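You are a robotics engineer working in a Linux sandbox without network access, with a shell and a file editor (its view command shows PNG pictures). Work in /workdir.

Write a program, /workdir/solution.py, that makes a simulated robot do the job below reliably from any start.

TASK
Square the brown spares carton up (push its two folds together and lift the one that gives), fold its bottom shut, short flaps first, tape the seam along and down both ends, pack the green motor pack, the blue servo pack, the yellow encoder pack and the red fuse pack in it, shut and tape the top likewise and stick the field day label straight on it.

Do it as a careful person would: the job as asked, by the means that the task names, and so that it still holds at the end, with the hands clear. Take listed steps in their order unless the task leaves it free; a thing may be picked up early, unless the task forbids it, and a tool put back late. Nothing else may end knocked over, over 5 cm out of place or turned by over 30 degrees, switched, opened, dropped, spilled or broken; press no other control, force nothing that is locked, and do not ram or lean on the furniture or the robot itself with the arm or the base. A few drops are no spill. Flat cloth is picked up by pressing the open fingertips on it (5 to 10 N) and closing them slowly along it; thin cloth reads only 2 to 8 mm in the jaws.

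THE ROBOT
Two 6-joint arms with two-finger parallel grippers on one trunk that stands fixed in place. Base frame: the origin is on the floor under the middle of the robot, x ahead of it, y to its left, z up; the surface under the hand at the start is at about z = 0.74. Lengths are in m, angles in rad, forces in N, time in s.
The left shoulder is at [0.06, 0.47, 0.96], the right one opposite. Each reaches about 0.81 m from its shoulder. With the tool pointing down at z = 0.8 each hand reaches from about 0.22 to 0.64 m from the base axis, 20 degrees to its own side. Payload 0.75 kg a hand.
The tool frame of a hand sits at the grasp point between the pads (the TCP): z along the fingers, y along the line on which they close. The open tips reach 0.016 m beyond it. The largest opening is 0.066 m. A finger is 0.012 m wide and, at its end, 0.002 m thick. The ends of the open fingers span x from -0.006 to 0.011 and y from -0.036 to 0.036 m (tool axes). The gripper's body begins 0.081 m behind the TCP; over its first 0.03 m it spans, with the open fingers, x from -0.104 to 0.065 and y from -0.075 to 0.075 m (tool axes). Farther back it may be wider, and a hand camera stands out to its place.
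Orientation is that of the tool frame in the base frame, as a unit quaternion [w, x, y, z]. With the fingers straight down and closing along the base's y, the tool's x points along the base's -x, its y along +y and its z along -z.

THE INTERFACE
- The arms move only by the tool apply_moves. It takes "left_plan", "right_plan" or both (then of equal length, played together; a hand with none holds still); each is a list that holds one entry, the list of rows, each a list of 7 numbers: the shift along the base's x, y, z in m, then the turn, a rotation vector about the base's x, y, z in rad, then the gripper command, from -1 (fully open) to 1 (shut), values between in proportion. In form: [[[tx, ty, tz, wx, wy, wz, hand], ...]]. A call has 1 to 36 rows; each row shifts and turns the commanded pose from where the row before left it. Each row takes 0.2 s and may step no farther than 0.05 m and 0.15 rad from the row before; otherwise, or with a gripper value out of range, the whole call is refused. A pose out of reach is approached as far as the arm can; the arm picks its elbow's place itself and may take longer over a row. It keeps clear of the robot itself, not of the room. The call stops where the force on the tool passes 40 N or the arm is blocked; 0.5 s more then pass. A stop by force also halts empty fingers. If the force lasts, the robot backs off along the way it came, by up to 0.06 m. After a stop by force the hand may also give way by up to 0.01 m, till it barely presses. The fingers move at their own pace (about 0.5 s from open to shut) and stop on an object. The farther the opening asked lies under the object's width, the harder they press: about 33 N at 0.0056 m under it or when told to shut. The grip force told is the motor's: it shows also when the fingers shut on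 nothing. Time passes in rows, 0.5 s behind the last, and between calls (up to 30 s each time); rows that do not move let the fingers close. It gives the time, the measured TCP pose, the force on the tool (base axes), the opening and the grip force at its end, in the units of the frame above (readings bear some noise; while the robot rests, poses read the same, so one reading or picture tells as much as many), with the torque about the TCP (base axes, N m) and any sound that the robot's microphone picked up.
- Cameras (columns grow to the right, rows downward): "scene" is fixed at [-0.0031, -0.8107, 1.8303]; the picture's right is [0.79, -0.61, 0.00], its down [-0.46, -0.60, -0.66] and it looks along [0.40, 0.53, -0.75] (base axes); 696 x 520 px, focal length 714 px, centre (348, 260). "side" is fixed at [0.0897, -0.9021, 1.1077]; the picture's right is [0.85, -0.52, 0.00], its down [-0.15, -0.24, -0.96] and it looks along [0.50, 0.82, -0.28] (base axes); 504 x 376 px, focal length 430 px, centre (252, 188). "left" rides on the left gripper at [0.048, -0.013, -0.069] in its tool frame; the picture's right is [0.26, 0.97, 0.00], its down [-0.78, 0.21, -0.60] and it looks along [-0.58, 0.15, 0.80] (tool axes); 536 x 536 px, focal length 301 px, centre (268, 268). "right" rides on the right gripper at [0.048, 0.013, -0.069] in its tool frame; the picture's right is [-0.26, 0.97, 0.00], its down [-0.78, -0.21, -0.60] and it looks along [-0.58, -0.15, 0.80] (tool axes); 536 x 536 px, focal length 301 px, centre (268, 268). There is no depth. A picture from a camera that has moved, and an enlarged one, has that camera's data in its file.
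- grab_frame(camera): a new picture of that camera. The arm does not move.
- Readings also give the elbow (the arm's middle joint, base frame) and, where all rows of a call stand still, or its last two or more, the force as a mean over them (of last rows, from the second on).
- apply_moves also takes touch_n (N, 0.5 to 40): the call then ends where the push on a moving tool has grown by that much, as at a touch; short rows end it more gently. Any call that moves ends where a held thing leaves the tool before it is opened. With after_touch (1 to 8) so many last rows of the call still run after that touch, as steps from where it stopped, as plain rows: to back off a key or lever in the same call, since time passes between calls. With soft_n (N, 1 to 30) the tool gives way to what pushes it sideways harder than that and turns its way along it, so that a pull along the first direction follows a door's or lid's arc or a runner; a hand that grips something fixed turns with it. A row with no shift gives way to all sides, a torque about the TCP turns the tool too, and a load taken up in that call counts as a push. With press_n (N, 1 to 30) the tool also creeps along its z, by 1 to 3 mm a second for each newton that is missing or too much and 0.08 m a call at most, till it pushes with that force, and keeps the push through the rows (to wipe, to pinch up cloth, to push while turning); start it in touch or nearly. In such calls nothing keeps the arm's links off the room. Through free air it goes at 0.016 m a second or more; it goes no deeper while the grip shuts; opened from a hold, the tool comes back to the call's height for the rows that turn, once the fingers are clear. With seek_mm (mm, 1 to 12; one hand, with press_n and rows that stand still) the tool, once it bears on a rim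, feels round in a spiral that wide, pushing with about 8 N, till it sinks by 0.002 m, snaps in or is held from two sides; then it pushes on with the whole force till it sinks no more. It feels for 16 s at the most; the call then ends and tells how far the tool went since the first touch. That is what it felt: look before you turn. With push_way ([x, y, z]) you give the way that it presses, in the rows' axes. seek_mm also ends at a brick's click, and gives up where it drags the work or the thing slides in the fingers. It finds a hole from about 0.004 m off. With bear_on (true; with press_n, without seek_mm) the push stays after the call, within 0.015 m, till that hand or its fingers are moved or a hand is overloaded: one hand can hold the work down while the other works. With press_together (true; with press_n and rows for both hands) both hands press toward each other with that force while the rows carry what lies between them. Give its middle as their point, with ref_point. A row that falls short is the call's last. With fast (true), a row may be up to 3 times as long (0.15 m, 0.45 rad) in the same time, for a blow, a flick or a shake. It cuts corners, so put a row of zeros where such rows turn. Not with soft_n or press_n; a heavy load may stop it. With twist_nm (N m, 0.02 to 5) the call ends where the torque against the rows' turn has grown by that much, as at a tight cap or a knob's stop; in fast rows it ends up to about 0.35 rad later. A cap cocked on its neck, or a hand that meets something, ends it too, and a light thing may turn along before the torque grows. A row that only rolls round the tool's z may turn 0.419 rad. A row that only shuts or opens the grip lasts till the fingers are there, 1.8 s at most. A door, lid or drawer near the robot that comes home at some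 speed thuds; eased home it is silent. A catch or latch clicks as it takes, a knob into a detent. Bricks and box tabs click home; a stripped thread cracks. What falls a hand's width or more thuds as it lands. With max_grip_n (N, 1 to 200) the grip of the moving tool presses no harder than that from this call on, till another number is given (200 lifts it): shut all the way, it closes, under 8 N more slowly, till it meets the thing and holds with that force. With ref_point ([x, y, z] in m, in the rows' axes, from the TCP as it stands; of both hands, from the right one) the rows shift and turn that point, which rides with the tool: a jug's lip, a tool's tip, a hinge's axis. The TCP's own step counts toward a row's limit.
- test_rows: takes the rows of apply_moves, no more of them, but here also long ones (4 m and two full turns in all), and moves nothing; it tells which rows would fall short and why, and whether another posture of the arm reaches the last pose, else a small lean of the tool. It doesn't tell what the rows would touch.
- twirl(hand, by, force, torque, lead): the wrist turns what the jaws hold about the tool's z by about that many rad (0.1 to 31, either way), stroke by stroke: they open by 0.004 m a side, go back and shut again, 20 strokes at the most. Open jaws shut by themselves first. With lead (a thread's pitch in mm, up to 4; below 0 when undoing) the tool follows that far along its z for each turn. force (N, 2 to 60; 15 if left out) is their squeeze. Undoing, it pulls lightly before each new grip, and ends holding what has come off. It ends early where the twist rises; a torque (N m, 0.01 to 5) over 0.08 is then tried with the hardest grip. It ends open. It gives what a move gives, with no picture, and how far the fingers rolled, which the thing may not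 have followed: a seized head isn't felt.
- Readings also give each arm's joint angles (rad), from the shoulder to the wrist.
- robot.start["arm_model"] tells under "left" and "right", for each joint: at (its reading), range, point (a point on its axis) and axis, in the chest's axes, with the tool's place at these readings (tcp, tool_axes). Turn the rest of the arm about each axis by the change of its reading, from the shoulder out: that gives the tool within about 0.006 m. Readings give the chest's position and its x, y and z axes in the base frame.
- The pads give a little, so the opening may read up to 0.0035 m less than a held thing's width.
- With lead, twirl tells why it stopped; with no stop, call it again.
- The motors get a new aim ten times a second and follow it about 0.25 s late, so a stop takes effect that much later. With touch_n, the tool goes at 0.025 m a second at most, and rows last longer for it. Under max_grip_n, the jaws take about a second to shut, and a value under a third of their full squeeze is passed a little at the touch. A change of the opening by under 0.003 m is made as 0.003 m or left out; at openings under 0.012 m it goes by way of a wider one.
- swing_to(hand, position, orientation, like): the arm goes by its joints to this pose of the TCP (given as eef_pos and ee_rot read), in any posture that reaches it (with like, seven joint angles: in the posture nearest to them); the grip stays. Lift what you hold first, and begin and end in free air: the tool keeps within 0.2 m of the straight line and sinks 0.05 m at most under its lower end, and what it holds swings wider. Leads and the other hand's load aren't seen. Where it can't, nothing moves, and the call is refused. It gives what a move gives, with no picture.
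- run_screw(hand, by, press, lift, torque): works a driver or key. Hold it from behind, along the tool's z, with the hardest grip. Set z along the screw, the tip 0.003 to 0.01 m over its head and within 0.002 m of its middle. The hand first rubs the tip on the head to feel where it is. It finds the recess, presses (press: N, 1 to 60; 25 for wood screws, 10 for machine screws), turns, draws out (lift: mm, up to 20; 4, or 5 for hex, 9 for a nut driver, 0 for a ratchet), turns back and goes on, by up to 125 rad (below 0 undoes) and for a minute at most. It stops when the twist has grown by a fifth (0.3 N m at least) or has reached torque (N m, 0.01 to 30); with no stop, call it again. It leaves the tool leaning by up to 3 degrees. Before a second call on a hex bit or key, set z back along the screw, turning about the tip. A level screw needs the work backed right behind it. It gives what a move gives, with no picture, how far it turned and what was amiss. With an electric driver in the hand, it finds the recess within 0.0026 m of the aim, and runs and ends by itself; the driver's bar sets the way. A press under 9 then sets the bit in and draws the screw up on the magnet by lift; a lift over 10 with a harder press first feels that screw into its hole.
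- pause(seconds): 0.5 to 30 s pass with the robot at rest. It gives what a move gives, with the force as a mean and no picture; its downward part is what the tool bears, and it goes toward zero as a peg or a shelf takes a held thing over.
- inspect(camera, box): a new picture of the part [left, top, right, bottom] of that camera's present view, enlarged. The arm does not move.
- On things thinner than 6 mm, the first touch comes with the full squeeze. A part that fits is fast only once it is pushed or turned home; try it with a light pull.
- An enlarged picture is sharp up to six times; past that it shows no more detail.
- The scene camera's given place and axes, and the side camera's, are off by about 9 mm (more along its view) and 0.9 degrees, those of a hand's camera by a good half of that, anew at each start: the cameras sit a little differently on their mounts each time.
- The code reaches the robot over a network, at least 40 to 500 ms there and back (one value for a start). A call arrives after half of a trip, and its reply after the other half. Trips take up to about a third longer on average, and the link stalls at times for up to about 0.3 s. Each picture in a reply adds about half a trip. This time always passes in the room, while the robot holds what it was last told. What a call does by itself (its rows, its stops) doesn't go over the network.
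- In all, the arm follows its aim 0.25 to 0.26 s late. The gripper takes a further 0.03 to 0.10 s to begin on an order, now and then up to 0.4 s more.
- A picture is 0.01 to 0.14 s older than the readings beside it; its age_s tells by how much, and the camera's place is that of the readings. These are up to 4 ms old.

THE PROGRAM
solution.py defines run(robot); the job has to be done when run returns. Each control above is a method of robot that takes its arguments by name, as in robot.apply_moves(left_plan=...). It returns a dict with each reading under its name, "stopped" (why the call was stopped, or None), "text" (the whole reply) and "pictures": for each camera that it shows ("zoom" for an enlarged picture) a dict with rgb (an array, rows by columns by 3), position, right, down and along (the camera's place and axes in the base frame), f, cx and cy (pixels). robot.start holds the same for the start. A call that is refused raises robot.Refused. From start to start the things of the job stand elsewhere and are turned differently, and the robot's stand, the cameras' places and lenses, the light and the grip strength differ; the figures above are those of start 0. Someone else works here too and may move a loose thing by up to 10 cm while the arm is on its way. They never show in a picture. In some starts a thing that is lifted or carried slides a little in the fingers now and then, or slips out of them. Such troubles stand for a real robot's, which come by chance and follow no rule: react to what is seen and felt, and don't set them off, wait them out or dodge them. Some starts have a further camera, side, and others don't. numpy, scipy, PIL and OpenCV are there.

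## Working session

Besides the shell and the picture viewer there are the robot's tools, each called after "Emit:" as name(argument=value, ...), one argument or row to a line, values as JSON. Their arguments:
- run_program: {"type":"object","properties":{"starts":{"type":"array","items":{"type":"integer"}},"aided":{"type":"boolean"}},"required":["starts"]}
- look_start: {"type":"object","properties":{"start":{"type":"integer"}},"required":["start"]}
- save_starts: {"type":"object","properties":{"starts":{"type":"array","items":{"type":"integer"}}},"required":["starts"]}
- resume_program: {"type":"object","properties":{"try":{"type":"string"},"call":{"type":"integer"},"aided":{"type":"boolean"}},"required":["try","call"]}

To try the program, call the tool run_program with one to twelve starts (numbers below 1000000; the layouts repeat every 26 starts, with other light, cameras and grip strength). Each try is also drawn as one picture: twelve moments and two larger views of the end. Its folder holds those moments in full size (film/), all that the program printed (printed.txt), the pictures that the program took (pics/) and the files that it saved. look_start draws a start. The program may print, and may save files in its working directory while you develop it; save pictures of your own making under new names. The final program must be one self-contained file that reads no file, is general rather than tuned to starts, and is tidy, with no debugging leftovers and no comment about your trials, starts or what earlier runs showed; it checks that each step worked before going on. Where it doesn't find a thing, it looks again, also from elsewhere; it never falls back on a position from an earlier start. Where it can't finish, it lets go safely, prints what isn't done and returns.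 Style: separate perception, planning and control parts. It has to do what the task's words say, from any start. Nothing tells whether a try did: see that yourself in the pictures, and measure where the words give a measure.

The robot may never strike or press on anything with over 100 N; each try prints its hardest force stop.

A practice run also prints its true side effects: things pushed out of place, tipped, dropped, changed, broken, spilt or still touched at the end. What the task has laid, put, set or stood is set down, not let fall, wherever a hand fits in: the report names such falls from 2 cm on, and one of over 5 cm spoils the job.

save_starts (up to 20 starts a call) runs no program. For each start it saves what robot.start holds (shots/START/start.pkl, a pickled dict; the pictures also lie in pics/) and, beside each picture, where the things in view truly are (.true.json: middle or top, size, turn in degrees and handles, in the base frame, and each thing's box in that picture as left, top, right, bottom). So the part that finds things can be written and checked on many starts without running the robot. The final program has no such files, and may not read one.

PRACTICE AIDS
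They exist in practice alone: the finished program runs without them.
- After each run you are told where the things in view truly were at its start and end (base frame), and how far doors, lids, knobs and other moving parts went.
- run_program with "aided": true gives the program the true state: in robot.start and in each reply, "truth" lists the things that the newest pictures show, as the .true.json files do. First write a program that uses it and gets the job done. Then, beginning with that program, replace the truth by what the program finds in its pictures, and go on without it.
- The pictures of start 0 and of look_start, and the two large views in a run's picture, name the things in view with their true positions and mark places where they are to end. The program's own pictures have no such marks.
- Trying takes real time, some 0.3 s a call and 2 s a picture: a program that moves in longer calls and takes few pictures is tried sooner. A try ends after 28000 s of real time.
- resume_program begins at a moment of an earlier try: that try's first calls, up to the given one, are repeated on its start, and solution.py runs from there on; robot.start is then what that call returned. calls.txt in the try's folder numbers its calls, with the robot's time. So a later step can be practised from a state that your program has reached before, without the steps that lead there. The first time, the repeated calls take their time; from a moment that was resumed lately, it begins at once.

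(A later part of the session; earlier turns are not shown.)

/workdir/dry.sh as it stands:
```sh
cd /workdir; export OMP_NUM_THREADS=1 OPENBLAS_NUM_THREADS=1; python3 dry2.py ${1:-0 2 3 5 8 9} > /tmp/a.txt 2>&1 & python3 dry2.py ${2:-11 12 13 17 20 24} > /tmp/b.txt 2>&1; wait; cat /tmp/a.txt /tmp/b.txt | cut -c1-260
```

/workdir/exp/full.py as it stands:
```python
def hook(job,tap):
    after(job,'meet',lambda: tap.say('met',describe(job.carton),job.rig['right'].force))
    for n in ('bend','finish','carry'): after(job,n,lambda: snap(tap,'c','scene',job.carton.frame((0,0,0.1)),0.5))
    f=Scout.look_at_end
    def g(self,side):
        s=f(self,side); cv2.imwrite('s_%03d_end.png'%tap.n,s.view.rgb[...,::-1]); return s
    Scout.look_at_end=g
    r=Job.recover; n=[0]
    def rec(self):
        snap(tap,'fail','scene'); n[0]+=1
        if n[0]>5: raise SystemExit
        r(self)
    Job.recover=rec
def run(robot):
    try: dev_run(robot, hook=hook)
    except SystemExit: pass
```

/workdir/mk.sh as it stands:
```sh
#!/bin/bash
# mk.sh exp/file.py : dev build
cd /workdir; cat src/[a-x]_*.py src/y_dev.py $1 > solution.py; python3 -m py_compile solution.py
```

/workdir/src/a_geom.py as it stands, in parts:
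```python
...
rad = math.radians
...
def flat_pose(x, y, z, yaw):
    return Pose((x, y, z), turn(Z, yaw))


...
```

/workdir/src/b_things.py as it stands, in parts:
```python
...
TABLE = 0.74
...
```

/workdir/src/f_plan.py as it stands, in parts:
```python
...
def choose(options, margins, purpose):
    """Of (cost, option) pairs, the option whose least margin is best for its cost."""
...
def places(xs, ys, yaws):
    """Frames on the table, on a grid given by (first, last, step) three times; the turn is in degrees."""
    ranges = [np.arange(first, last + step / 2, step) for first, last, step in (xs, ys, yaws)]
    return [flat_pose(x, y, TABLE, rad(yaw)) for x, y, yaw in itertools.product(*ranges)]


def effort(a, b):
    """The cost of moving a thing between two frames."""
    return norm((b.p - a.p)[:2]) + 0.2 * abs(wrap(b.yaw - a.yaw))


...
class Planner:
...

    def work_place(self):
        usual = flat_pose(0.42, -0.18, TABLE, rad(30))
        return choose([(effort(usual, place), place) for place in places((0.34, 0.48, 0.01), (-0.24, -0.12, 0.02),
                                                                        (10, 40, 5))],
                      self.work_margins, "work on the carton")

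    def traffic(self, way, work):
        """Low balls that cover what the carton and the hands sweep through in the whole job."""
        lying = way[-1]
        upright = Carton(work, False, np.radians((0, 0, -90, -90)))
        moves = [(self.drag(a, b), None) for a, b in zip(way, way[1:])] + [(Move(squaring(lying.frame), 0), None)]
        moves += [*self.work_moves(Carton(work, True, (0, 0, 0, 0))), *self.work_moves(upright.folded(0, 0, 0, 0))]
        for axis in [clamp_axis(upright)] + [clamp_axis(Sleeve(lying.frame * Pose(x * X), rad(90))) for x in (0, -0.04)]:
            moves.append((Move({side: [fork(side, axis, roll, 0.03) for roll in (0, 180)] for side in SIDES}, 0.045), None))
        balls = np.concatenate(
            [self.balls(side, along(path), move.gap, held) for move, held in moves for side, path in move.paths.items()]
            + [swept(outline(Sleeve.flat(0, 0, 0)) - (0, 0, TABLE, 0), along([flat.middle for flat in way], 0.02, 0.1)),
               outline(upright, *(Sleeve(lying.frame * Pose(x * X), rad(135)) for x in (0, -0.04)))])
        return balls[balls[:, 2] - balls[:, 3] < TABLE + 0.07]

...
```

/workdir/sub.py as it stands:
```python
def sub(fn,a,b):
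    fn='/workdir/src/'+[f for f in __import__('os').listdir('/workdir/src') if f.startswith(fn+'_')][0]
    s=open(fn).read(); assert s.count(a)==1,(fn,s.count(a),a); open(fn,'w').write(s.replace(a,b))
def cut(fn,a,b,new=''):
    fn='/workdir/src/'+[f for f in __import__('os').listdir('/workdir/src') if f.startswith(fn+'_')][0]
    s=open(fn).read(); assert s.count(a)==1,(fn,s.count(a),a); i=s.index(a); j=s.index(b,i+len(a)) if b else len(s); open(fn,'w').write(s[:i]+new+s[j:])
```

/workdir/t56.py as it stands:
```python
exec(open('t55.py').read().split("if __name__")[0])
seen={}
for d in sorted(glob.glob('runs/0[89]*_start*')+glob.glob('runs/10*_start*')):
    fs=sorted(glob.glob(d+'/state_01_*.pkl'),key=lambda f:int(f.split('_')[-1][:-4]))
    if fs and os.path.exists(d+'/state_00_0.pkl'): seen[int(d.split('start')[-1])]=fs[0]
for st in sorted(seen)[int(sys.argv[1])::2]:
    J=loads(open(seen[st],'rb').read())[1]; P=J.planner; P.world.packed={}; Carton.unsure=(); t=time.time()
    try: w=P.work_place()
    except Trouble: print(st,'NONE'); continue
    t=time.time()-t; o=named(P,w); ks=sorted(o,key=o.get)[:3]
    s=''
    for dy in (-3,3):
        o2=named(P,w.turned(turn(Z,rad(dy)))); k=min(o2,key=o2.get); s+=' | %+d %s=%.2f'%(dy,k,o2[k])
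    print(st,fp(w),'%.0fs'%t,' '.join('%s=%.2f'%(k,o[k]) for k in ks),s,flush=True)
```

```bash
cd /workdir && cp -r src src_103 && cat > /tmp/ed.py <<'E'
from sub import *
cut('f','    def work_place(self):','    def traffic(','''    def work_place(self):
        def best(*grid):
            return choose([(effort(usual, place), place) for place in places(*grid)], self.work_margins, "work on the carton")

        usual = flat_pose(0.42, -0.18, TABLE, rad(30))
        rough = best((0.34, 0.48, 0.01), (-0.24, -0.12, 0.02), (10, 40, 5))
        return best(*((value - step, value + step, step)
                      for value, step in zip((*rough.p[:2], math.degrees(rough.yaw)), (0.005, 0.01, 2.5))))

''')
E
PYTHONPATH=. python3 /tmp/ed.py; export OMP_NUM_THREADS=1 OPENBLAS_NUM_THREADS=1; (timeout 400 python3 t56.py 0 > /tmp/a.txt 2>&1 & timeout 400 python3 t56.py 1 > /tmp/b.txt 2>&1; wait); cat /tmp/a.txt /tmp/b.txt | cut -c1-200
```

```text
0 (0.410 -0.140 35.0) 10s Itape0.rreach=0.39 Uhold.lreach=0.43 roll=0.43  | -3 Itape1.rreach=-1.00 | +3 roll=0.10
2 (0.410 -0.140 35.0) 9s roll=0.35 Itape0.rreach=0.40 Uhold.lreach=0.43  | -3 Itape1.rreach=-1.00 | +3 roll=0.10
4 (0.410 -0.140 35.0) 9s roll=0.32 Itape0.rreach=0.40 Uhold.lreach=0.43  | -3 Itape1.rreach=-1.00 | +3 roll=0.08
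6 (0.375 -0.180 30.0) 15s roll=0.46 Uhold.lreach=0.60 Ispread.lreach=0.64  | -3 Itape1.rreach=0.28 | +3 Uhold.lreach=0.30
8 (0.385 -0.170 30.0) 12s Itape1.rreach=0.54 Ishort.lreach=0.55 Ilong.lreach=0.67  | -3 Itape1.rreach=-1.00 | +3 Uhold.lreach=0.38
10 (0.410 -0.140 35.0) 14s Itape0.rreach=0.40 roll=0.40 Uhold.lreach=0.43  | -3 Itape1.rreach=-1.00 | +3 roll=0.07
12 (0.410 -0.140 35.0) 12s Itape0.rreach=0.40 roll=0.43 Uhold.lreach=0.43  | -3 Itape1.rreach=-1.00 | +3 roll=0.10
14 (0.410 -0.140 35.0) 9s Itape0.rreach=0.39 Uhold.lreach=0.43 roll=0.44  | -3 Itape1.rreach=-1.00 | +3 Itape0.rreach=0.12
16 (0.435 -0.150 32.5) 7s roll=0.15 Itape1.rreach=0.26 edge=0.35  | -3 Itape1.rreach=-1.01 | +3 roll=-1.00
18 (0.390 -0.170 30.0) 16s roll=0.39 Itape1.rreach=0.54 edge=0.58  | -3 Itape1.rreach=-1.00 | +3 roll=0.14
20 (0.410 -0.140 35.0) 9s roll=0.39 Itape0.rreach=0.40 Uhold.lreach=0.43  | -3 Itape1.rreach=-1.00 | +3 roll=0.11
22 (0.410 -0.140 35.0) 9s roll=0.35 Itape0.rreach=0.40 Uhold.lreach=0.43  | -3 Itape1.rreach=-1.00 | +3 roll=0.03
24 (0.395 -0.170 30.0) 10s Itape1.rreach=0.54 Ispread.lreach=0.55 edge=0.61  | -3 Itape1.rreach=-1.00 | +3 Itape0.rreach=0.36
34 (0.375 -0.180 30.0) 14s Itape1.rreach=0.56 roll=0.58 Uhold.lreach=0.60  | -3 Itape1.rreach=0.29 | +3 Uhold.lreach=0.30
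1 (0.435 -0.150 32.5) 6s roll=0.19 Itape1.rreach=0.25 edge=0.35  | -3 Itape1.rreach=-1.01 | +3 roll=0.01
3 (0.385 -0.170 30.0) 7s Itape1.rreach=0.55 Ishort.lreach=0.56 edge=0.66  | -3 Itape1.rreach=-1.00 | +3 roll=0.38
5 (0.410 -0.140 35.0) 9s roll=0.35 Itape0.rreach=0.39 Uhold.lreach=0.43  | -3 Itape1.rreach=-1.00 | +3 roll=0.08
7 (0.410 -0.140 35.0) 9s roll=0.36 Itape0.rreach=0.40 Uhold.lreach=0.43  | -3 Itape1.rreach=-1.00 | +3 roll=0.07
9 (0.385 -0.170 30.0) 6s edge=0.51 Itape1.rreach=0.55 Ishort.lreach=0.55  | -3 Itape1.rreach=-1.00 | +3 Uhold.lreach=0.38
11 (0.410 -0.140 35.0) 16s Itape0.rreach=0.40 Uhold.lreach=0.43 roll=0.43  | -3 Itape1.rreach=-1.00 | +3 roll=0.11
13 (0.410 -0.140 35.0) 9s Itape0.rreach=0.39 Uhold.lreach=0.43 roll=0.43  | -3 Itape1.rreach=-1.00 | +3 roll=0.10
15 (0.410 -0.140 35.0) 9s roll=0.34 Itape0.rreach=0.39 Uhold.lreach=0.43  | -3 Itape1.rreach=-1.00 | +3 roll=0.09
17 (0.385 -0.170 30.0) 6s edge=0.51 Itape1.rreach=0.55 Ishort.lreach=0.55  | -3 Itape1.rreach=-1.00 | +3 Uhold.lreach=0.38
19 (0.425 -0.150 32.5) 14s roll=0.06 edge=0.15 Itape1.rreach=0.29  | -3 Itape1.rreach=-1.01 | +3 roll=0.04
21 (0.410 -0.140 35.0) 11s Itape0.rreach=0.40 Uhold.lreach=0.43 roll=0.44  | -3 Itape1.rreach=-1.00 | +3 roll=0.11
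23 (0.410 -0.140 35.0) 9s roll=0.36 Itape0.rreach=0.40 Uhold.lreach=0.43  | -3 Itape1.rreach=-1.00 | +3 roll=0.05
25 (0.435 -0.150 32.5) 6s roll=0.19 edge=0.25 Itape1.rreach=0.26  | -3 Itape1.rreach=-1.01 | +3 roll=-1.00
```

```bash
cd /workdir && bash dry.sh "1 3 5 16 18 19" "20 21 23 25 0 8"
```

```text
Traceback (most recent call last):
  File "/workdir/dry2.py", line 35, in <module>
    try: step()
         ~~~~^^
  File "/workdir/dry2.py", line 28, in survey_
    self.planner.world=(lambda e,t,c:World(e,t,c[c[:,2]<TABLE+0.28]))(*pickle.load(open('cal/w%d.pkl'%st,'rb')))
                                                                                   ~~~~^^^^^^^^^^^^^^^^^^^^^^^
FileNotFoundError: [Errno 2] No such file or directory: 'cal/w1.pkl'
20 ok 978 114 (-0.006, ['fold', 'bend']) (np.float64(0.27), ['tape', 'run_tape']) lrllr!r!llr!r!l!l cpu23
Traceback (most recent call last):
  File "/workdir/dry2.py", line 35, in <module>
    try: step()
         ~~~~^^
  File "/workdir/dry2.py", line 28, in survey_
    self.planner.world=(lambda e,t,c:World(e,t,c[c[:,2]<TABLE+0.28]))(*pickle.load(open('cal/w%d.pkl'%st,'rb')))
                                                                                   ~~~~^^^^^^^^^^^^^^^^^^^^^^^
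FileNotFoundError: [Errno 2] No such file or directory: 'cal/w21.pkl'
```

```bash
cd /workdir && ls cal/w*.pkl | tr '\n' ' '; bash dry.sh
```

```text
cal/w0.pkl cal/w11.pkl cal/w12.pkl cal/w13.pkl cal/w17.pkl cal/w2.pkl cal/w20.pkl cal/w24.pkl cal/w3.pkl cal/w5.pkl cal/w8.pkl cal/w9.pkl 0 ok 994 116 (-0.006, ['fold', 'bend']) (np.float64(0.33), ['tape', 'run_tape']) lrllr!r!llr!r!l!l cpu28
2 ok 1021 119 (-0.006, ['fold', 'bend']) (np.float64(0.33), ['tape', 'run_tape']) lrllr!r!llr!r!ll cpu45
3 ok 1075 132 (-0.006, ['fold', 'bend']) (np.float64(0.28), ['tape', 'run_tape']) lrllr!r!llr!r! cpu53
5 ok 1069 123 (-0.006, ['fold', 'bend']) (np.float64(0.27), ['tape', 'run_tape']) lrllr!r!llr!r!ll cpu33
8 ok 1064 132 (-0.006, ['fold', 'bend']) (np.float64(0.38), ['turn_over', 'carry']) lrllr!r!llr!r!l!l cpu79
9 ok 1068 128 (-0.006, ['fold', 'bend']) (np.float64(0.33), ['tape', 'run_tape']) lrllr!r!llr!r! cpu48
11 ok 949 112 (-0.006, ['fold', 'bend']) (np.float64(0.33), ['tape', 'run_tape']) lrllr!r!llr!r!l!l cpu37
12 ok 1012 112 (-0.006, ['fold', 'bend']) (np.float64(0.33), ['tape', 'run_tape']) lrllr!r!llr!r!l!l cpu31
13 ok 1120 137 (-0.006, ['fold', 'bend']) (np.float64(0.33), ['tape', 'run_tape']) lrllr!r!llr!r! cpu56
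17 ok 1070 129 (-0.006, ['fold', 'bend']) (np.float64(0.27), ['tape', 'run_tape']) lrllr!r!llr!r!ll cpu44
20 ok 978 114 (-0.006, ['fold', 'bend']) (np.float64(0.27), ['tape', 'run_tape']) lrllr!r!llr!r!l!l cpu24
24 ok 1065 130 (-0.006, ['fold', 'bend']) (np.float64(0.26), ['tape', 'run_tape']) lrllr!r!llr!r! cpu57
```

```bash
cd /workdir && ./mk.sh exp/full.py
```

```text
(no output)
```

Emit:
run_program(
  starts=[27,29,31,42,44,45,47,49,51],
  aided=true,
)

```text
start 27: the program ran to its end; ended at 1221 s after 726 calls; force stops 0; side effects: green motor pack was let fall 3 cm into its place; picture: runs/104_start27/film.png
truly, at the start (base frame, m): brown spares carton middle [0.507, -0.142, 0.742], turned -87.0 degrees; green motor pack middle [0.399, 0.133, 0.76], turned -77.0 degrees; brown spares carton inside top [0.463, -0.144, 0.818], turned -87.0 degrees; blue servo pack middle [0.413, 0.015, 0.757], turned 4.0 degrees; yellow encoder pack middle [0.511, 0.115, 0.759], turned 103.0 degrees; red fuse pack middle [0.51, 0.272, 0.752], turned -162.0 degrees; field day label middle [0.644, 0.137, 0.815], turned -95.0 degrees; brown spares carton left bottom flap middle [0.421, -0.111, 0.748], turned to 0.0 degrees (shut 90.0, open 0.0); brown spares carton front bottom flap middle [0.418, -0.146, 0.742], turned to 0.0 degrees (shut 90.0, open 0.0); brown spares carton left wall middle [0.506, -0.107, 0.748], turned to 2.0 degrees (shut 90.0, open 0.0); brown spares carton back bottom flap middle [0.425, -0.296, 0.751], turned to 0.0 degrees (shut 90.0, open 0.0); brown spares carton right bottom flap middle [0.431, -0.33, 0.744], turned to -0.0 degrees (shut 90.0, open 0.0); brown spares carton back wall middle [0.514, -0.292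, 0.751], turned to 178.0 degrees (shut 90.0, open 0.0); brown spares carton left top flap middle [0.59, -0.103, 0.748], turned to 0.0 degrees (shut 90.0, open 0.0); brown spares carton front top flap middle [0.596, -0.138, 0.742], turned to 0.0 degrees (shut 90.0, open 0.0); brown spares carton right wall middle [0.516, -0.327, 0.744], turned to 2.0 degrees (shut 90.0, open 0.0)
truly, at the end (base frame, m): brown spares carton middle [0.485, -0.106, 0.792], turned -59.0 degrees; green motor pack middle [0.362, 0.042, 0.76], turned -98.0 degrees; brown spares carton inside top [0.419, -0.145, 0.748], turned -59.0 degrees; blue servo pack middle [0.383, 0.298, 0.757], turned -72.0 degrees; yellow encoder pack middle [0.562, 0.463, 0.759], turned 90.0 degrees; red fuse pack middle [0.482, 0.3, 0.752], turned 158.0 degrees; field day label middle [0.644, 0.137, 0.815], turned -95.0 degrees; brown spares carton left top flap middle [0.363, -0.053, 0.877], turned to 1.1 degrees (shut 90.0, open 0.0); brown spares carton left wall middle [0.363, -0.052, 0.792], turned to 87.5 degrees (shut 90.0, open 0.0); brown spares carton left bottom flap middle [0.384, -0.084, 0.746], turned to 90.9 degrees (shut 90.0, open 0.0); brown spares carton front top flap middle [0.51, -0.09, 0.867], turned to -51.5 degrees (shut 90.0, open 0.0); brown spares carton front bottom flap middle [0.452, -0.125, 0.742], turned to 90.3 degrees (shut 90.0, open 0.0); brown spares carton back wall middle [0.356, -0.19, 0.792], turned to 92.5 degrees (shut 90.0, open 0.0); brown spares carton back top flap middle [0.331, -0.205, 0.868], turned to -49.4 degrees (shut 90.0, open 0.0); brown spares carton back bottom flap middle [0.389, -0.17, 0.742], turned to 90.2 degrees (shut 90.0, open 0.0); brown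 spares carton right bottom flap middle [0.457, -0.212, 0.747], turned to 91.5 degrees (shut 90.0, open 0.0)
truly, parts that move: brown spares carton left bottom flap turns from 90 (shut) to 0 (open) degrees: 0 at the start, 0 to 155.1 on the way, 90.9 at the end; brown spares carton front bottom flap turns from 90 (shut) to 0 (open) degrees: 0 at the start, -23.6 to 90.4 on the way, 90.3 at the end; brown spares carton left wall turns from 90 (shut) to 0 (open) degrees: 2 at the start, 2 to 135 on the way, 87.5 at the end; brown spares carton back bottom flap turns from 90 (shut) to 0 (open) degrees: 0 at the start, -35.5 to 90.5 on the way, 90.2 at the end; brown spares carton right bottom flap turns from 90 (shut) to 0 (open) degrees: -0 at the start, -0 to 156.2 on the way, 91.5 at the end; brown spares carton back wall turns from 90 (shut) to 0 (open) degrees: 178 at the start, 45 to 178 on the way, 92.5 at the end; brown spares carton left top flap turns from 90 (shut) to 0 (open) degrees: 0 at the start, 0 to 1.1 on the way, 1.1 at the end; brown spares carton front top flap turns from 90 (shut) to 0 (open) degrees: 0 at the start, -91.8 to 0.7 on the way, -51.5 at the end
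Trouble in folding its bottom shut: a short flap doesn't stay down.
Trouble in taping its bottom: the tape doesn't run all along the seam and down both ends.
Trouble in taping its bottom: stopped in row 7 (right hand): the held thing left the tool; the commanded pose is now the measured one.
Trouble in packing the green pack: the hand doesn't get down to the green pack.
Trouble in packing the green pack: stopped in row 5 (right hand): the held thing left the tool; the commanded pose is now the measured one.
Trouble in packing the green pack: there is no room or no reach to take the green pack.

start 29: the program ran to its end; ended at 428 s after 275 calls; force stops 0; side effects: none; picture: runs/104_start29/film.png
truly, at the start (base frame, m): green motor pack middle [0.454, -0.068, 0.76], turned 173.0 degrees; brown spares carton inside top [0.472, -0.227, 0.818], turned -111.0 degrees; blue servo pack middle [0.48, 0.024, 0.757], turned -17.0 degrees; yellow encoder pack middle [0.357, 0.157, 0.759], turned 136.0 degrees; red fuse pack middle [0.363, 0.006, 0.752], turned -160.0 degrees; field day label middle [0.576, 0.003, 0.815], turned -75.0 degrees; brown spares carton back bottom flap middle [0.377, -0.351, 0.751], turned to 0.0 degrees (shut 90.0, open 0.0); brown spares carton right bottom flap middle [0.368, -0.385, 0.744], turned to -0.0 degrees (shut 90.0, open 0.0); brown spares carton back wall middle [0.46, -0.383, 0.751], turned to 178.0 degrees (shut 90.0, open 0.0); brown spares carton front bottom flap middle [0.431, -0.211, 0.742], turned to 0.0 degrees (shut 90.0, open 0.0); brown spares carton right wall middle [0.447, -0.416, 0.744], turned to 2.0 degrees (shut 90.0, open 0.0); brown spares carton left bottom flap middle [0.447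, -0.18, 0.748], turned to 0.0 degrees (shut 90.0, open 0.0); brown spares carton left wall middle [0.526, -0.21, 0.748], turned to 2.0 degrees (shut 90.0, open 0.0); brown spares carton back top flap middle [0.543, -0.415, 0.751], turned to 0.0 degrees (shut 90.0, open 0.0); brown spares carton right top flap middle [0.527, -0.446, 0.744], turned to -0.0 degrees (shut 90.0, open 0.0); brown spares carton front top flap middle [0.597, -0.275, 0.742], turned to 0.0 degrees (shut 90.0, open 0.0)
truly, at the end (base frame, m): brown spares carton middle [0.447, -0.203, 0.742], turned -102.0 degrees; green motor pack middle [0.369, 0.343, 0.76], turned -22.0 degrees; brown spares carton inside top [0.403, -0.194, 0.818], turned -102.0 degrees; blue servo pack middle [0.471, 0.103, 0.757], turned -42.0 degrees; yellow encoder pack middle [0.409, 0.203, 0.759], turned 143.0 degrees; red fuse pack middle [0.488, 0.283, 0.752], turned 156.0 degrees; field day label middle [0.576, 0.003, 0.815], turned -75.0 degrees; brown spares carton back bottom flap middle [0.354, -0.21, 0.893], turned to 0.1 degrees (shut 90.0, open 0.0); brown spares carton left bottom flap middle [0.385, -0.09, 0.818], turned to 0.8 degrees (shut 90.0, open 0.0); brown spares carton back wall middle [0.441, -0.229, 0.893], turned to 100.3 degrees (shut 90.0, open 0.0); brown spares carton right bottom flap middle [0.337, -0.308, 0.817], turned to -0.5 degrees (shut 90.0, open 0.0); brown spares carton left wall middle [0.468, -0.107, 0.818], turned to 79.7 degrees (shut 90.0, open 0.0); brown spares carton right wall middle [0.42, -0.326, 0.817], turned to 79.7 degrees (shut 90.0, open 0.0); brown spares carton back top flap middle [0.528, -0.248, 0.894], turned to -0.9 degrees (shut 90.0, open 0.0); brown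 spares carton right top flap middle [0.503, -0.344, 0.817], turned to -0.1 degrees (shut 90.0, open 0.0); brown spares carton left top flap middle [0.55, -0.128, 0.817], turned to 4.5 degrees (shut 90.0, open 0.0)
truly, parts that move: brown spares carton back bottom flap turns from 90 (shut) to 0 (open) degrees: 0 at the start, 0 to 0.1 on the way, 0.1 at the end; brown spares carton right bottom flap turns from 90 (shut) to 0 (open) degrees: -0 at the start, -0.5 to -0 on the way, -0.5 at the end; brown spares carton back wall turns from 90 (shut) to 0 (open) degrees: 178 at the start, 45 to 178 on the way, 100.3 at the end; brown spares carton front bottom flap turns from 90 (shut) to 0 (open) degrees: 0 at the start, 0 to 1.7 on the way, 0.9 at the end; brown spares carton right wall turns from 90 (shut) to 0 (open) degrees: 2 at the start, 2 to 135 on the way, 79.7 at the end; brown spares carton left bottom flap turns from 90 (shut) to 0 (open) degrees: 0 at the start, 0 to 0.9 on the way, 0.8 at the end; brown spares carton left wall turns from 90 (shut) to 0 (open) degrees: 2 at the start, 2 to 135 on the way, 79.7 at the end; brown spares carton back top flap turns from 90 (shut) to 0 (open) degrees: 0 at the start, -10.1 to 0.6 on the way, -0.9 at the end
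Trouble in squaring the carton up: the fold doesn't give.
Trouble in squaring the carton up: the fold doesn't give.
Trouble in squaring the carton up: the carton doesn't stay square.
Trouble in squaring the carton up: a move of the left arm is out of reach.
Trouble in squaring the carton up: a move of the left arm is out of reach.
FAILED at 2 275

start 31: the program ran to its end; ended at 516 s after 279 calls; force stops 0; side effects: none; picture: runs/104_start31/film.png
truly, at the start (base frame, m): brown spares carton middle [0.435, -0.276, 0.742], turned -90.0 degrees; green motor pack middle [0.366, -0.109, 0.76], turned -2.0 degrees; brown spares carton inside top [0.39, -0.276, 0.818], turned -90.0 degrees; blue servo pack middle [0.394, -0.002, 0.757], turned 76.0 degrees; yellow encoder pack middle [0.46, 0.115, 0.759], turned 63.0 degrees; red fuse pack middle [0.351, 0.148, 0.752], turned 47.0 degrees; field day label middle [0.635, -0.144, 0.815], turned -86.0 degrees; brown spares carton left bottom flap middle [0.35, -0.241, 0.748], turned to 0.0 degrees (shut 90.0, open 0.0); brown spares carton front bottom flap middle [0.346, -0.276, 0.742], turned to 0.0 degrees (shut 90.0, open 0.0); brown spares carton left wall middle [0.435, -0.241, 0.748], turned to 2.0 degrees (shut 90.0, open 0.0); brown spares carton back bottom flap middle [0.346, -0.426, 0.751], turned to 0.0 degrees (shut 90.0, open 0.0); brown spares carton back wall middle [0.434, -0.426, 0.751], turned to 178.0 degrees (shut 90.0, open 0.0); brown spares carton right bottom flap middle [0.35, -0.461, 0.744], turned to -0.0 degrees (shut 90.0, open 0.0); brown spares carton left top flap middle [0.52, -0.241, 0.748], turned to 0.0 degrees (shut 90.0, open 0.0); brown spares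 carton front top flap middle [0.523, -0.276, 0.742], turned to 0.0 degrees (shut 90.0, open 0.0); brown spares carton right wall middle [0.434, -0.461, 0.744], turned to 2.0 degrees (shut 90.0, open 0.0)
truly, at the end (base frame, m): brown spares carton middle [0.444, -0.11, 0.742], turned -100.0 degrees; green motor pack middle [0.54, 0.346, 0.76], turned -15.0 degrees; brown spares carton inside top [0.4, -0.103, 0.818], turned -100.0 degrees; blue servo pack middle [0.4, 0.363, 0.757], turned 162.0 degrees; yellow encoder pack middle [0.479, 0.245, 0.759], turned 151.0 degrees; red fuse pack middle [0.362, 0.259, 0.752], turned 145.0 degrees; field day label middle [0.635, -0.144, 0.815], turned -86.0 degrees; brown spares carton left wall middle [0.45, -0.076, 0.748], turned to 2.0 degrees (shut 90.0, open 0.0); brown spares carton left top flap middle [0.533, -0.09, 0.748], turned to 0.0 degrees (shut 90.0, open 0.0); brown spares carton left bottom flap middle [0.366, -0.061, 0.748], turned to 0.1 degrees (shut 90.0, open 0.0); brown spares carton right wall middle [0.412, -0.293, 0.744], turned to 2.0 degrees (shut 90.0, open 0.0); brown spares carton right top flap middle [0.496, -0.307, 0.744], turned to -0.1 degrees (shut 90.0, open 0.0); brown spares carton back wall middle [0.418, -0.258, 0.751], turned to 178.0 degrees (shut 90.0, open 0.0); parcel tape roll middle [0.58, 0.18, 0.764], turned 90.0 degrees; brown spares carton right bottom flap middle [0.329, -0.278, 0.744], turned to -0.0 degrees (shut 90.0, open 0.0); brown spares carton front top flap middle [0.531, -0.125, 0.742], turned to 0.1 degrees (shut 90.0, open 0.0)
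truly, parts that move: brown spares carton left bottom flap turns from 90 (shut) to 0 (open) degrees: 0 at the start, 0 to 0.1 on the way, 0.1 at the end; brown spares carton front bottom flap turns from 90 (shut) to 0 (open) degrees: 0 at the start, 0 to 0.1 on the way, 0.1 at the end; brown spares carton left wall turns from 90 (shut) to 0 (open) degrees: 2 at the start, 2 to 9.6 on the way, 2 at the end; brown spares carton back bottom flap turns from 90 (shut) to 0 (open) degrees: 0 at the start, 0 to 0.2 on the way, 0.2 at the end; brown spares carton back wall turns from 90 (shut) to 0 (open) degrees: 178 at the start, 170.4 to 178 on the way, 178 at the end; brown spares carton right bottom flap turns from 90 (shut) to 0 (open) degrees: -0 at the start, -0.1 to -0 on the way, -0 at the end; brown spares carton left top flap turns from 90 (shut) to 0 (open) degrees: 0 at the start, 0 to 0 on the way, 0 at the end; brown spares carton front top flap turns from 90 (shut) to 0 (open) degrees: 0 at the start, 0 to 0.1 on the way, 0.1 at the end
Trouble in squaring the carton up: the fold doesn't give.
Trouble in squaring the carton up: the fold doesn't give.
Trouble in squaring the carton up: the fold doesn't give.
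Trouble in squaring the carton up: the fold doesn't give.
Trouble in squaring the carton up: the fold doesn't give.
FAILED at 2 279

start 42: the program ran to its end; ended at 1171 s after 690 calls; force stops 0; side effects: none; picture: runs/104_start42/film.png
truly, at the start (base frame, m): brown spares carton middle [0.532, -0.172, 0.742], turned -94.0 degrees; green motor pack middle [0.437, 0.044, 0.76], turned -178.0 degrees; brown spares carton inside top [0.488, -0.169, 0.818], turned -94.0 degrees; blue servo pack middle [0.433, 0.135, 0.757], turned -76.0 degrees; yellow encoder pack middle [0.513, 0.156, 0.759], turned -107.0 degrees; red fuse pack middle [0.508, 0.248, 0.752], turned -109.0 degrees; field day label middle [0.602, 0.094, 0.815], turned -94.0 degrees; brown spares carton left bottom flap middle [0.449, -0.131, 0.748], turned to 0.0 degrees (shut 90.0, open 0.0); brown spares carton front bottom flap middle [0.443, -0.166, 0.742], turned to 0.0 degrees (shut 90.0, open 0.0); brown spares carton left wall middle [0.534, -0.137, 0.748], turned to 2.0 degrees (shut 90.0, open 0.0); brown spares carton back bottom flap middle [0.434, -0.316, 0.751], turned to 0.0 degrees (shut 90.0, open 0.0); brown spares carton right bottom flap middle [0.436, -0.351, 0.744], turned to -0.0 degrees (shut 90.0, open 0.0); brown spares carton back wall middle [0.523, -0.321, 0.751], turned to 178.0 degrees (shut 90.0, open 0.0); brown spares carton left top flap middle [0.619, -0.142, 0.748], turned to 0.0 degrees (shut 90.0, open 0.0); brown spares carton front top flap middle [0.621, -0.177, 0.742], turned to 0.0 degrees (shut 90.0, open 0.0); brown spares carton right wall middle [0.52, -0.357, 0.744], turned to 2.0 degrees (shut 90.0, open 0.0)
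truly, at the end (base frame, m): brown spares carton middle [0.491, -0.111, 0.792], turned -59.0 degrees; green motor pack middle [0.381, 0.06, 0.76], turned 82.0 degrees; brown spares carton inside top [0.426, -0.151, 0.748], turned -59.0 degrees; blue servo pack middle [0.403, 0.255, 0.757], turned -33.0 degrees; yellow encoder pack middle [0.513, 0.156, 0.759], turned -107.0 degrees; red fuse pack middle [0.508, 0.248, 0.752], turned -109.0 degrees; field day label middle [0.602, 0.094, 0.815], turned -94.0 degrees; brown spares carton left wall middle [0.369, -0.058, 0.792], turned to 87.5 degrees (shut 90.0, open 0.0); brown spares carton left top flap middle [0.369, -0.058, 0.877], turned to 0.1 degrees (shut 90.0, open 0.0); brown spares carton left bottom flap middle [0.39, -0.09, 0.746], turned to 90.7 degrees (shut 90.0, open 0.0); brown spares carton front bottom flap middle [0.459, -0.131, 0.742], turned to 90.2 degrees (shut 90.0, open 0.0); brown spares carton front top flap middle [0.517, -0.096, 0.867], turned to -50.8 degrees (shut 90.0, open 0.0); brown spares carton back bottom flap middle [0.396, -0.176, 0.742], turned to 90.1 degrees (shut 90.0, open 0.0); brown spares carton back wall middle [0.363, -0.196, 0.792], turned to 92.5 degrees (shut 90.0, open 0.0); label feeder middle [0.638, 0.092, 0.777], turned -94.0 degrees; brown spares carton back top flap middle [0.34, -0.21, 0.87], turned to -45.3 degrees (shut 90.0, open 0.0)
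truly, parts that move: brown spares carton left bottom flap turns from 90 (shut) to 0 (open) degrees: 0 at the start, 0 to 154.8 on the way, 90.7 at the end; brown spares carton front bottom flap turns from 90 (shut) to 0 (open) degrees: 0 at the start, -24.8 to 90.5 on the way, 90.2 at the end; brown spares carton left wall turns from 90 (shut) to 0 (open) degrees: 2 at the start, 2 to 135 on the way, 87.5 at the end; brown spares carton back bottom flap turns from 90 (shut) to 0 (open) degrees: 0 at the start, -36.7 to 90.5 on the way, 90.1 at the end; brown spares carton right bottom flap turns from 90 (shut) to 0 (open) degrees: -0 at the start, -0 to 154.7 on the way, 90.6 at the end; brown spares carton back wall turns from 90 (shut) to 0 (open) degrees: 178 at the start, 45 to 178 on the way, 92.5 at the end; brown spares carton left top flap turns from 90 (shut) to 0 (open) degrees: 0 at the start, 0 to 0.1 on the way, 0.1 at the end; brown spares carton front top flap turns from 90 (shut) to 0 (open) degrees: 0 at the start, -90.4 to 1.6 on the way, -50.8 at the end
Trouble in squaring the carton up: the fold doesn't give.
Trouble in squaring the carton up: the fold doesn't give.
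Trouble in taping its bottom: the tape doesn't run all along the seam and down both ends.
Trouble in taping its bottom: the tape doesn't run all along the seam and down both ends.
Trouble in packing the green pack: the hand doesn't get down to the green pack.
Trouble in packing the green pack: the hand doesn't get down to the green pack.

start 44: the program ran to its end; ended at 614 s after 378 calls; force stops 0; side effects: none; picture: runs/104_start44/film.png
truly, at the start (base frame, m): brown spares carton middle [0.379, -0.094, 0.742], turned -84.0 degrees; green motor pack middle [0.364, 0.105, 0.76], turned 169.0 degrees; brown spares carton inside top [0.334, -0.099, 0.818], turned -84.0 degrees; blue servo pack middle [0.509, 0.184, 0.757], turned -130.0 degrees; yellow encoder pack middle [0.51, 0.274, 0.759], turned -127.0 degrees; red fuse pack middle [0.364, 0.221, 0.752], turned 95.0 degrees; field day label middle [0.625, 0.145, 0.815], turned -60.0 degrees; brown spares carton back wall middle [0.394, -0.243, 0.751], turned to 178.0 degrees (shut 90.0, open 0.0); brown spares carton back bottom flap middle [0.305, -0.252, 0.751], turned to 0.0 degrees (shut 90.0, open 0.0); brown spares carton left wall middle [0.375, -0.059, 0.748], turned to 2.0 degrees (shut 90.0, open 0.0); brown spares carton back top flap middle [0.482, -0.235, 0.751], turned to 0.0 degrees (shut 90.0, open 0.0); brown spares carton right wall middle [0.397, -0.279, 0.744], turned to 2.0 degrees (shut 90.0, open 0.0); brown spares carton front bottom flap middle [0.29, -0.103, 0.742], turned to 0.0 degrees (shut 90.0, open 0.0); brown spares carton front top flap middle [0.467, -0.085, 0.742], turned to 0.0 degrees (shut 90.0, open 0.0); brown spares carton left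 bottom flap middle [0.291, -0.068, 0.748], turned to 0.0 degrees (shut 90.0, open 0.0); brown spares carton right bottom flap middle [0.313, -0.287, 0.744], turned to -0.0 degrees (shut 90.0, open 0.0)
truly, at the end (base frame, m): brown spares carton middle [0.432, 0.122, 0.742], turned -104.0 degrees; green motor pack middle [0.366, 0.459, 0.76], turned 178.0 degrees; brown spares carton inside top [0.389, 0.133, 0.818], turned -104.0 degrees; blue servo pack middle [0.343, 0.328, 0.757], turned -153.0 degrees; yellow encoder pack middle [0.448, 0.358, 0.759], turned 163.0 degrees; red fuse pack middle [0.384, 0.281, 0.752], turned 76.0 degrees; field day label middle [0.625, 0.145, 0.815], turned -60.0 degrees; brown spares carton left wall middle [0.446, 0.177, 0.797], turned to 43.5 degrees (shut 90.0, open 0.0); brown spares carton left top flap middle [0.528, 0.157, 0.797], turned to -0.8 degrees (shut 90.0, open 0.0); brown spares carton left bottom flap middle [0.363, 0.198, 0.796], turned to 0.5 degrees (shut 90.0, open 0.0); brown spares carton front top flap middle [0.518, 0.1, 0.742], turned to 1.0 degrees (shut 90.0, open 0.0); brown spares carton back wall middle [0.405, 0.017, 0.849], turned to 136.5 degrees (shut 90.0, open 0.0); brown spares carton front bottom flap middle [0.346, 0.144, 0.742], turned to 0.7 degrees (shut 90.0, open 0.0); brown spares carton back top flap middle [0.492, -0.005, 0.849], turned to 0.3 degrees (shut 90.0, open 0.0); brown spares carton back bottom flap middle [0.319, 0.038, 0.848], turned to 1.6 degrees (shut 90.0, open 0.0); red tape gun middle [0.509, -0.468, 0.769], turned 23.0 degrees
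truly, parts that move: brown spares carton back wall turns from 90 (shut) to 0 (open) degrees: 178 at the start, 45 to 178 on the way, 136.5 at the end; brown spares carton back bottom flap turns from 90 (shut) to 0 (open) degrees: 0 at the start, -1 to 1.9 on the way, 1.6 at the end; brown spares carton left wall turns from 90 (shut) to 0 (open) degrees: 2 at the start, 2 to 135 on the way, 43.5 at the end; brown spares carton back top flap turns from 90 (shut) to 0 (open) degrees: 0 at the start, 0 to 0.5 on the way, 0.3 at the end; brown spares carton right wall turns from 90 (shut) to 0 (open) degrees: 2 at the start, 2 to 135 on the way, 43.5 at the end; brown spares carton front bottom flap turns from 90 (shut) to 0 (open) degrees: 0 at the start, 0 to 1.3 on the way, 0.7 at the end; brown spares carton front top flap turns from 90 (shut) to 0 (open) degrees: 0 at the start, 0 to 1.3 on the way, 1 at the end; brown spares carton left bottom flap turns from 90 (shut) to 0 (open) degrees: 0 at the start, 0 to 0.8 on the way, 0.5 at the end
Trouble in squaring the carton up: the fold doesn't give.
Trouble in squaring the carton up: the fold doesn't give.
Trouble in squaring the carton up: the carton doesn't stay square.
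Trouble in squaring the carton up: the carton doesn't stay square.
Trouble in folding its bottom shut: the carton is not to be seen.
Trouble in folding its bottom shut: the carton is not to be seen.

start 45: the program ran to its end; ended at 691 s after 548 calls; force stops 0; side effects: none; picture: runs/104_start45/film.png
truly, at the start (base frame, m): green motor pack middle [0.49, 0.08, 0.76], turned 39.0 degrees; brown spares carton inside top [0.418, -0.111, 0.818], turned -84.0 degrees; blue servo pack middle [0.506, 0.203, 0.757], turned -9.0 degrees; yellow encoder pack middle [0.443, 0.309, 0.759], turned -80.0 degrees; red fuse pack middle [0.397, 0.191, 0.752], turned -80.0 degrees; field day label middle [0.619, 0.088, 0.815], turned -93.0 degrees; brown spares carton back bottom flap middle [0.388, -0.265, 0.751], turned to 0.0 degrees (shut 90.0, open 0.0); brown spares carton back wall middle [0.476, -0.256, 0.751], turned to 178.0 degrees (shut 90.0, open 0.0); brown spares carton front bottom flap middle [0.373, -0.115, 0.742], turned to 0.0 degrees (shut 90.0, open 0.0); brown spares carton right bottom flap middle [0.395, -0.299, 0.744], turned to -0.0 degrees (shut 90.0, open 0.0); brown spares carton left bottom flap middle [0.374, -0.08, 0.748], turned to 0.0 degrees (shut 90.0, open 0.0); brown spares carton left wall middle [0.458, -0.072, 0.748], turned to 2.0 degrees (shut 90.0, open 0.0); brown spares carton back top flap middle [0.565, -0.247, 0.751], turned to 0.0 degrees (shut 90.0, open 0.0); brown spares carton front top flap middle [0.55, -0.098, 0.742], turned to 0.0 degrees (shut 90.0, open 0.0); brown spares carton left top flap middle [0.543, -0.064, 0.748], turned to 0.0 degrees (shut 90.0, open 0.0); red tape gun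 middle [0.544, -0.496, 0.769], turned 26.0 degrees
truly, at the end (base frame, m): green motor pack middle [0.399, 0.439, 0.76], turned 85.0 degrees; brown spares carton inside top [0.444, -0.102, 0.818], turned -96.0 degrees; blue servo pack middle [0.502, 0.421, 0.757], turned -6.0 degrees; yellow encoder pack middle [0.364, 0.264, 0.759], turned -78.0 degrees; red fuse pack middle [0.397, 0.191, 0.752], turned -80.0 degrees; field day label middle [0.619, 0.088, 0.815], turned -93.0 degrees; brown spares carton back bottom flap middle [0.384, -0.247, 0.751], turned to 0.4 degrees (shut 90.0, open 0.0); brown spares carton right bottom flap middle [0.384, -0.282, 0.744], turned to -0.0 degrees (shut 90.0, open 0.0); parcel tape roll middle [0.63, 0.33, 0.764], turned 90.0 degrees; brown spares carton back wall middle [0.472, -0.256, 0.751], turned to 178.0 degrees (shut 90.0, open 0.0); brown spares carton front bottom flap middle [0.4, -0.098, 0.742], turned to 0.1 degrees (shut 90.0, open 0.0); brown spares carton left bottom flap middle [0.407, -0.063, 0.748], turned to 0.0 degrees (shut 90.0, open 0.0); brown spares carton back top flap middle [0.561, -0.265, 0.751], turned to 0.4 degrees (shut 90.0, open 0.0); label feeder middle [0.655, 0.086, 0.777], turned -93.0 degrees; brown spares carton left wall middle [0.492, -0.072, 0.748], turned to 2.0 degrees (shut 90.0, open 0.0); red tape gun middle [0.544, -0.496, 0.769], turned 26.0 degrees
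truly, parts that move: brown spares carton back bottom flap turns from 90 (shut) to 0 (open) degrees: 0 at the start, 0 to 0.4 on the way, 0.4 at the end; brown spares carton back wall turns from 90 (shut) to 0 (open) degrees: 178 at the start, 178 to 178 on the way, 178 at the end; brown spares carton front bottom flap turns from 90 (shut) to 0 (open) degrees: 0 at the start, 0 to 0.1 on the way, 0.1 at the end; brown spares carton right bottom flap turns from 90 (shut) to 0 (open) degrees: -0 at the start, -0 to -0 on the way, -0 at the end; brown spares carton left bottom flap turns from 90 (shut) to 0 (open) degrees: 0 at the start, 0 to 0 on the way, 0 at the end; brown spares carton left wall turns from 90 (shut) to 0 (open) degrees: 2 at the start, 2 to 2 on the way, 2 at the end; brown spares carton back top flap turns from 90 (shut) to 0 (open) degrees: 0 at the start, 0 to 0.5 on the way, 0.4 at the end; brown spares carton front top flap turns from 90 (shut) to 0 (open) degrees: 0 at the start, 0 to 0.1 on the way, 0.1 at the end
Trouble in making room: the flat carton doesn't get to its place.
Trouble in making room: the flat carton doesn't get to its place.
Trouble in making room: the flat carton doesn't get to its place.
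Trouble in making room: the flat carton doesn't get to its place.
Trouble in making room: the jaws missed the yellow pack.
FAILED at 1 548

start 47: the program ran to its end; ended at 666 s after 351 calls; force stops 0; side effects: sp carton back is still touched; picture: runs/104_start47/film.png
truly, at the start (base frame, m): brown spares carton middle [0.428, -0.251, 0.742], turned -80.0 degrees; green motor pack middle [0.353, 0.039, 0.76], turned -168.0 degrees; brown spares carton inside top [0.384, -0.259, 0.818], turned -80.0 degrees; blue servo pack middle [0.427, -0.064, 0.757], turned -66.0 degrees; yellow encoder pack middle [0.493, 0.034, 0.759], turned -35.0 degrees; red fuse pack middle [0.356, 0.156, 0.752], turned 141.0 degrees; field day label middle [0.623, -0.036, 0.815], turned -61.0 degrees; brown spares carton left wall middle [0.422, -0.217, 0.748], turned to 2.0 degrees (shut 90.0, open 0.0); brown spares carton left bottom flap middle [0.338, -0.232, 0.748], turned to 0.0 degrees (shut 90.0, open 0.0); brown spares carton front bottom flap middle [0.341, -0.267, 0.742], turned to 0.0 degrees (shut 90.0, open 0.0); brown spares carton back wall middle [0.455, -0.398, 0.751], turned to 178.0 degrees (shut 90.0, open 0.0); brown spares carton back bottom flap middle [0.368, -0.415, 0.751], turned to 0.0 degrees (shut 90.0, open 0.0); brown spares carton left top flap middle [0.505, -0.201, 0.748], turned to 0.0 degrees (shut 90.0, open 0.0); brown spares carton front top flap middle [0.515, -0.235, 0.742], turned to 0.0 degrees (shut 90.0, open 0.0); brown spares carton back top flap middle [0.543, -0.382, 0.751], turned to 0.0 degrees (shut 90.0, open 0.0); brown spares carton right wall middle [0.462, -0.433, 0.744], turned to 2.0 degrees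 (shut 90.0, open 0.0)
truly, at the end (base frame, m): brown spares carton middle [0.352, -0.037, 0.742], turned -66.0 degrees; green motor pack middle [0.46, 0.3, 0.76], turned 157.0 degrees; brown spares carton inside top [0.311, -0.055, 0.818], turned -66.0 degrees; blue servo pack middle [0.358, 0.379, 0.757], turned -17.0 degrees; yellow encoder pack middle [0.574, 0.36, 0.759], turned -12.0 degrees; red fuse pack middle [0.418, 0.217, 0.752], turned 145.0 degrees; field day label middle [0.623, -0.036, 0.815], turned -61.0 degrees; brown spares carton back wall middle [0.403, -0.151, 0.827], turned to 146.9 degrees (shut 90.0, open 0.0); brown spares carton back bottom flap middle [0.322, -0.188, 0.827], turned to 0.1 degrees (shut 90.0, open 0.0); brown spares carton right wall middle [0.423, -0.195, 0.783], turned to 33.1 degrees (shut 90.0, open 0.0); brown spares carton left wall middle [0.332, 0.007, 0.786], turned to 33.1 degrees (shut 90.0, open 0.0); brown spares carton left bottom flap middle [0.254, -0.028, 0.786], turned to 1.1 degrees (shut 90.0, open 0.0); brown spares carton right bottom flap middle [0.346, -0.23, 0.784], turned to 1.3 degrees (shut 90.0, open 0.0); brown spares carton back top flap middle [0.484, -0.115, 0.827], turned to 0.1 degrees (shut 90.0, open 0.0); brown spares carton right top flap middle [0.501, -0.16, 0.783], turned to 0.2 degrees (shut 90.0, open 0.0); brown spares carton left top flap middle [0.409, 0.042, 0.786], turned to 0.1 degrees (shut 90.0, open 0.0)
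truly, parts that move: brown spares carton left wall turns from 90 (shut) to 0 (open) degrees: 2 at the start, 2 to 135 on the way, 33.1 at the end; brown spares carton left bottom flap turns from 90 (shut) to 0 (open) degrees: 0 at the start, -0.1 to 1.5 on the way, 1.1 at the end; brown spares carton front bottom flap turns from 90 (shut) to 0 (open) degrees: 0 at the start, 0 to 0.6 on the way, 0.6 at the end; brown spares carton back wall turns from 90 (shut) to 0 (open) degrees: 178 at the start, 45 to 178 on the way, 146.9 at the end; brown spares carton back bottom flap turns from 90 (shut) to 0 (open) degrees: 0 at the start, 0 to 0.1 on the way, 0.1 at the end; brown spares carton left top flap turns from 90 (shut) to 0 (open) degrees: 0 at the start, 0 to 0.1 on the way, 0.1 at the end; brown spares carton front top flap turns from 90 (shut) to 0 (open) degrees: 0 at the start, 0 to 1.1 on the way, 1.1 at the end; brown spares carton back top flap turns from 90 (shut) to 0 (open) degrees: 0 at the start, 0 to 0.1 on the way, 0.1 at the end
Trouble in making room: stopped in row 11 (right hand): the held thing left the tool; the commanded pose is now the measured one.
Trouble in squaring the carton up: the fold doesn't give.
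Trouble in squaring the carton up: the fold doesn't give.
Trouble in folding its bottom shut: the hands haven't got the carton between them.
Trouble in folding its bottom shut: the hands haven't got the carton between them.
Trouble in folding its bottom shut: the hands haven't got the carton between them.

start 49: the program ran to its end; ended at 1394 s after 798 calls; force stops 0; side effects: none; picture: runs/104_start49/film.png
truly, at the start (base frame, m): brown spares carton middle [0.47, -0.175, 0.742], turned -90.0 degrees; green motor pack middle [0.353, 0.119, 0.76], turned -57.0 degrees; brown spares carton inside top [0.425, -0.175, 0.818], turned -90.0 degrees; blue servo pack middle [0.481, -0.013, 0.757], turned 179.0 degrees; yellow encoder pack middle [0.461, 0.224, 0.759], turned -43.0 degrees; red fuse pack middle [0.488, 0.134, 0.752], turned -115.0 degrees; field day label middle [0.575, 0.07, 0.815], turned -90.0 degrees; brown spares carton back bottom flap middle [0.381, -0.325, 0.751], turned to 0.0 degrees (shut 90.0, open 0.0); brown spares carton front bottom flap middle [0.381, -0.175, 0.742], turned to 0.0 degrees (shut 90.0, open 0.0); brown spares carton back wall middle [0.47, -0.325, 0.751], turned to 178.0 degrees (shut 90.0, open 0.0); brown spares carton left bottom flap middle [0.385, -0.14, 0.748], turned to 0.0 degrees (shut 90.0, open 0.0); brown spares carton right bottom flap middle [0.385, -0.36, 0.744], turned to -0.0 degrees (shut 90.0, open 0.0); brown spares carton left wall middle [0.47, -0.14, 0.748], turned to 2.0 degrees (shut 90.0, open 0.0); brown spares carton right wall middle [0.47, -0.36, 0.744], turned to 2.0 degrees (shut 90.0, open 0.0); brown spares carton back top flap middle [0.559, -0.325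, 0.751], turned to 0.0 degrees (shut 90.0, open 0.0); brown spares carton front top flap middle [0.559, -0.175, 0.742], turned to 0.0 degrees (shut 90.0, open 0.0)
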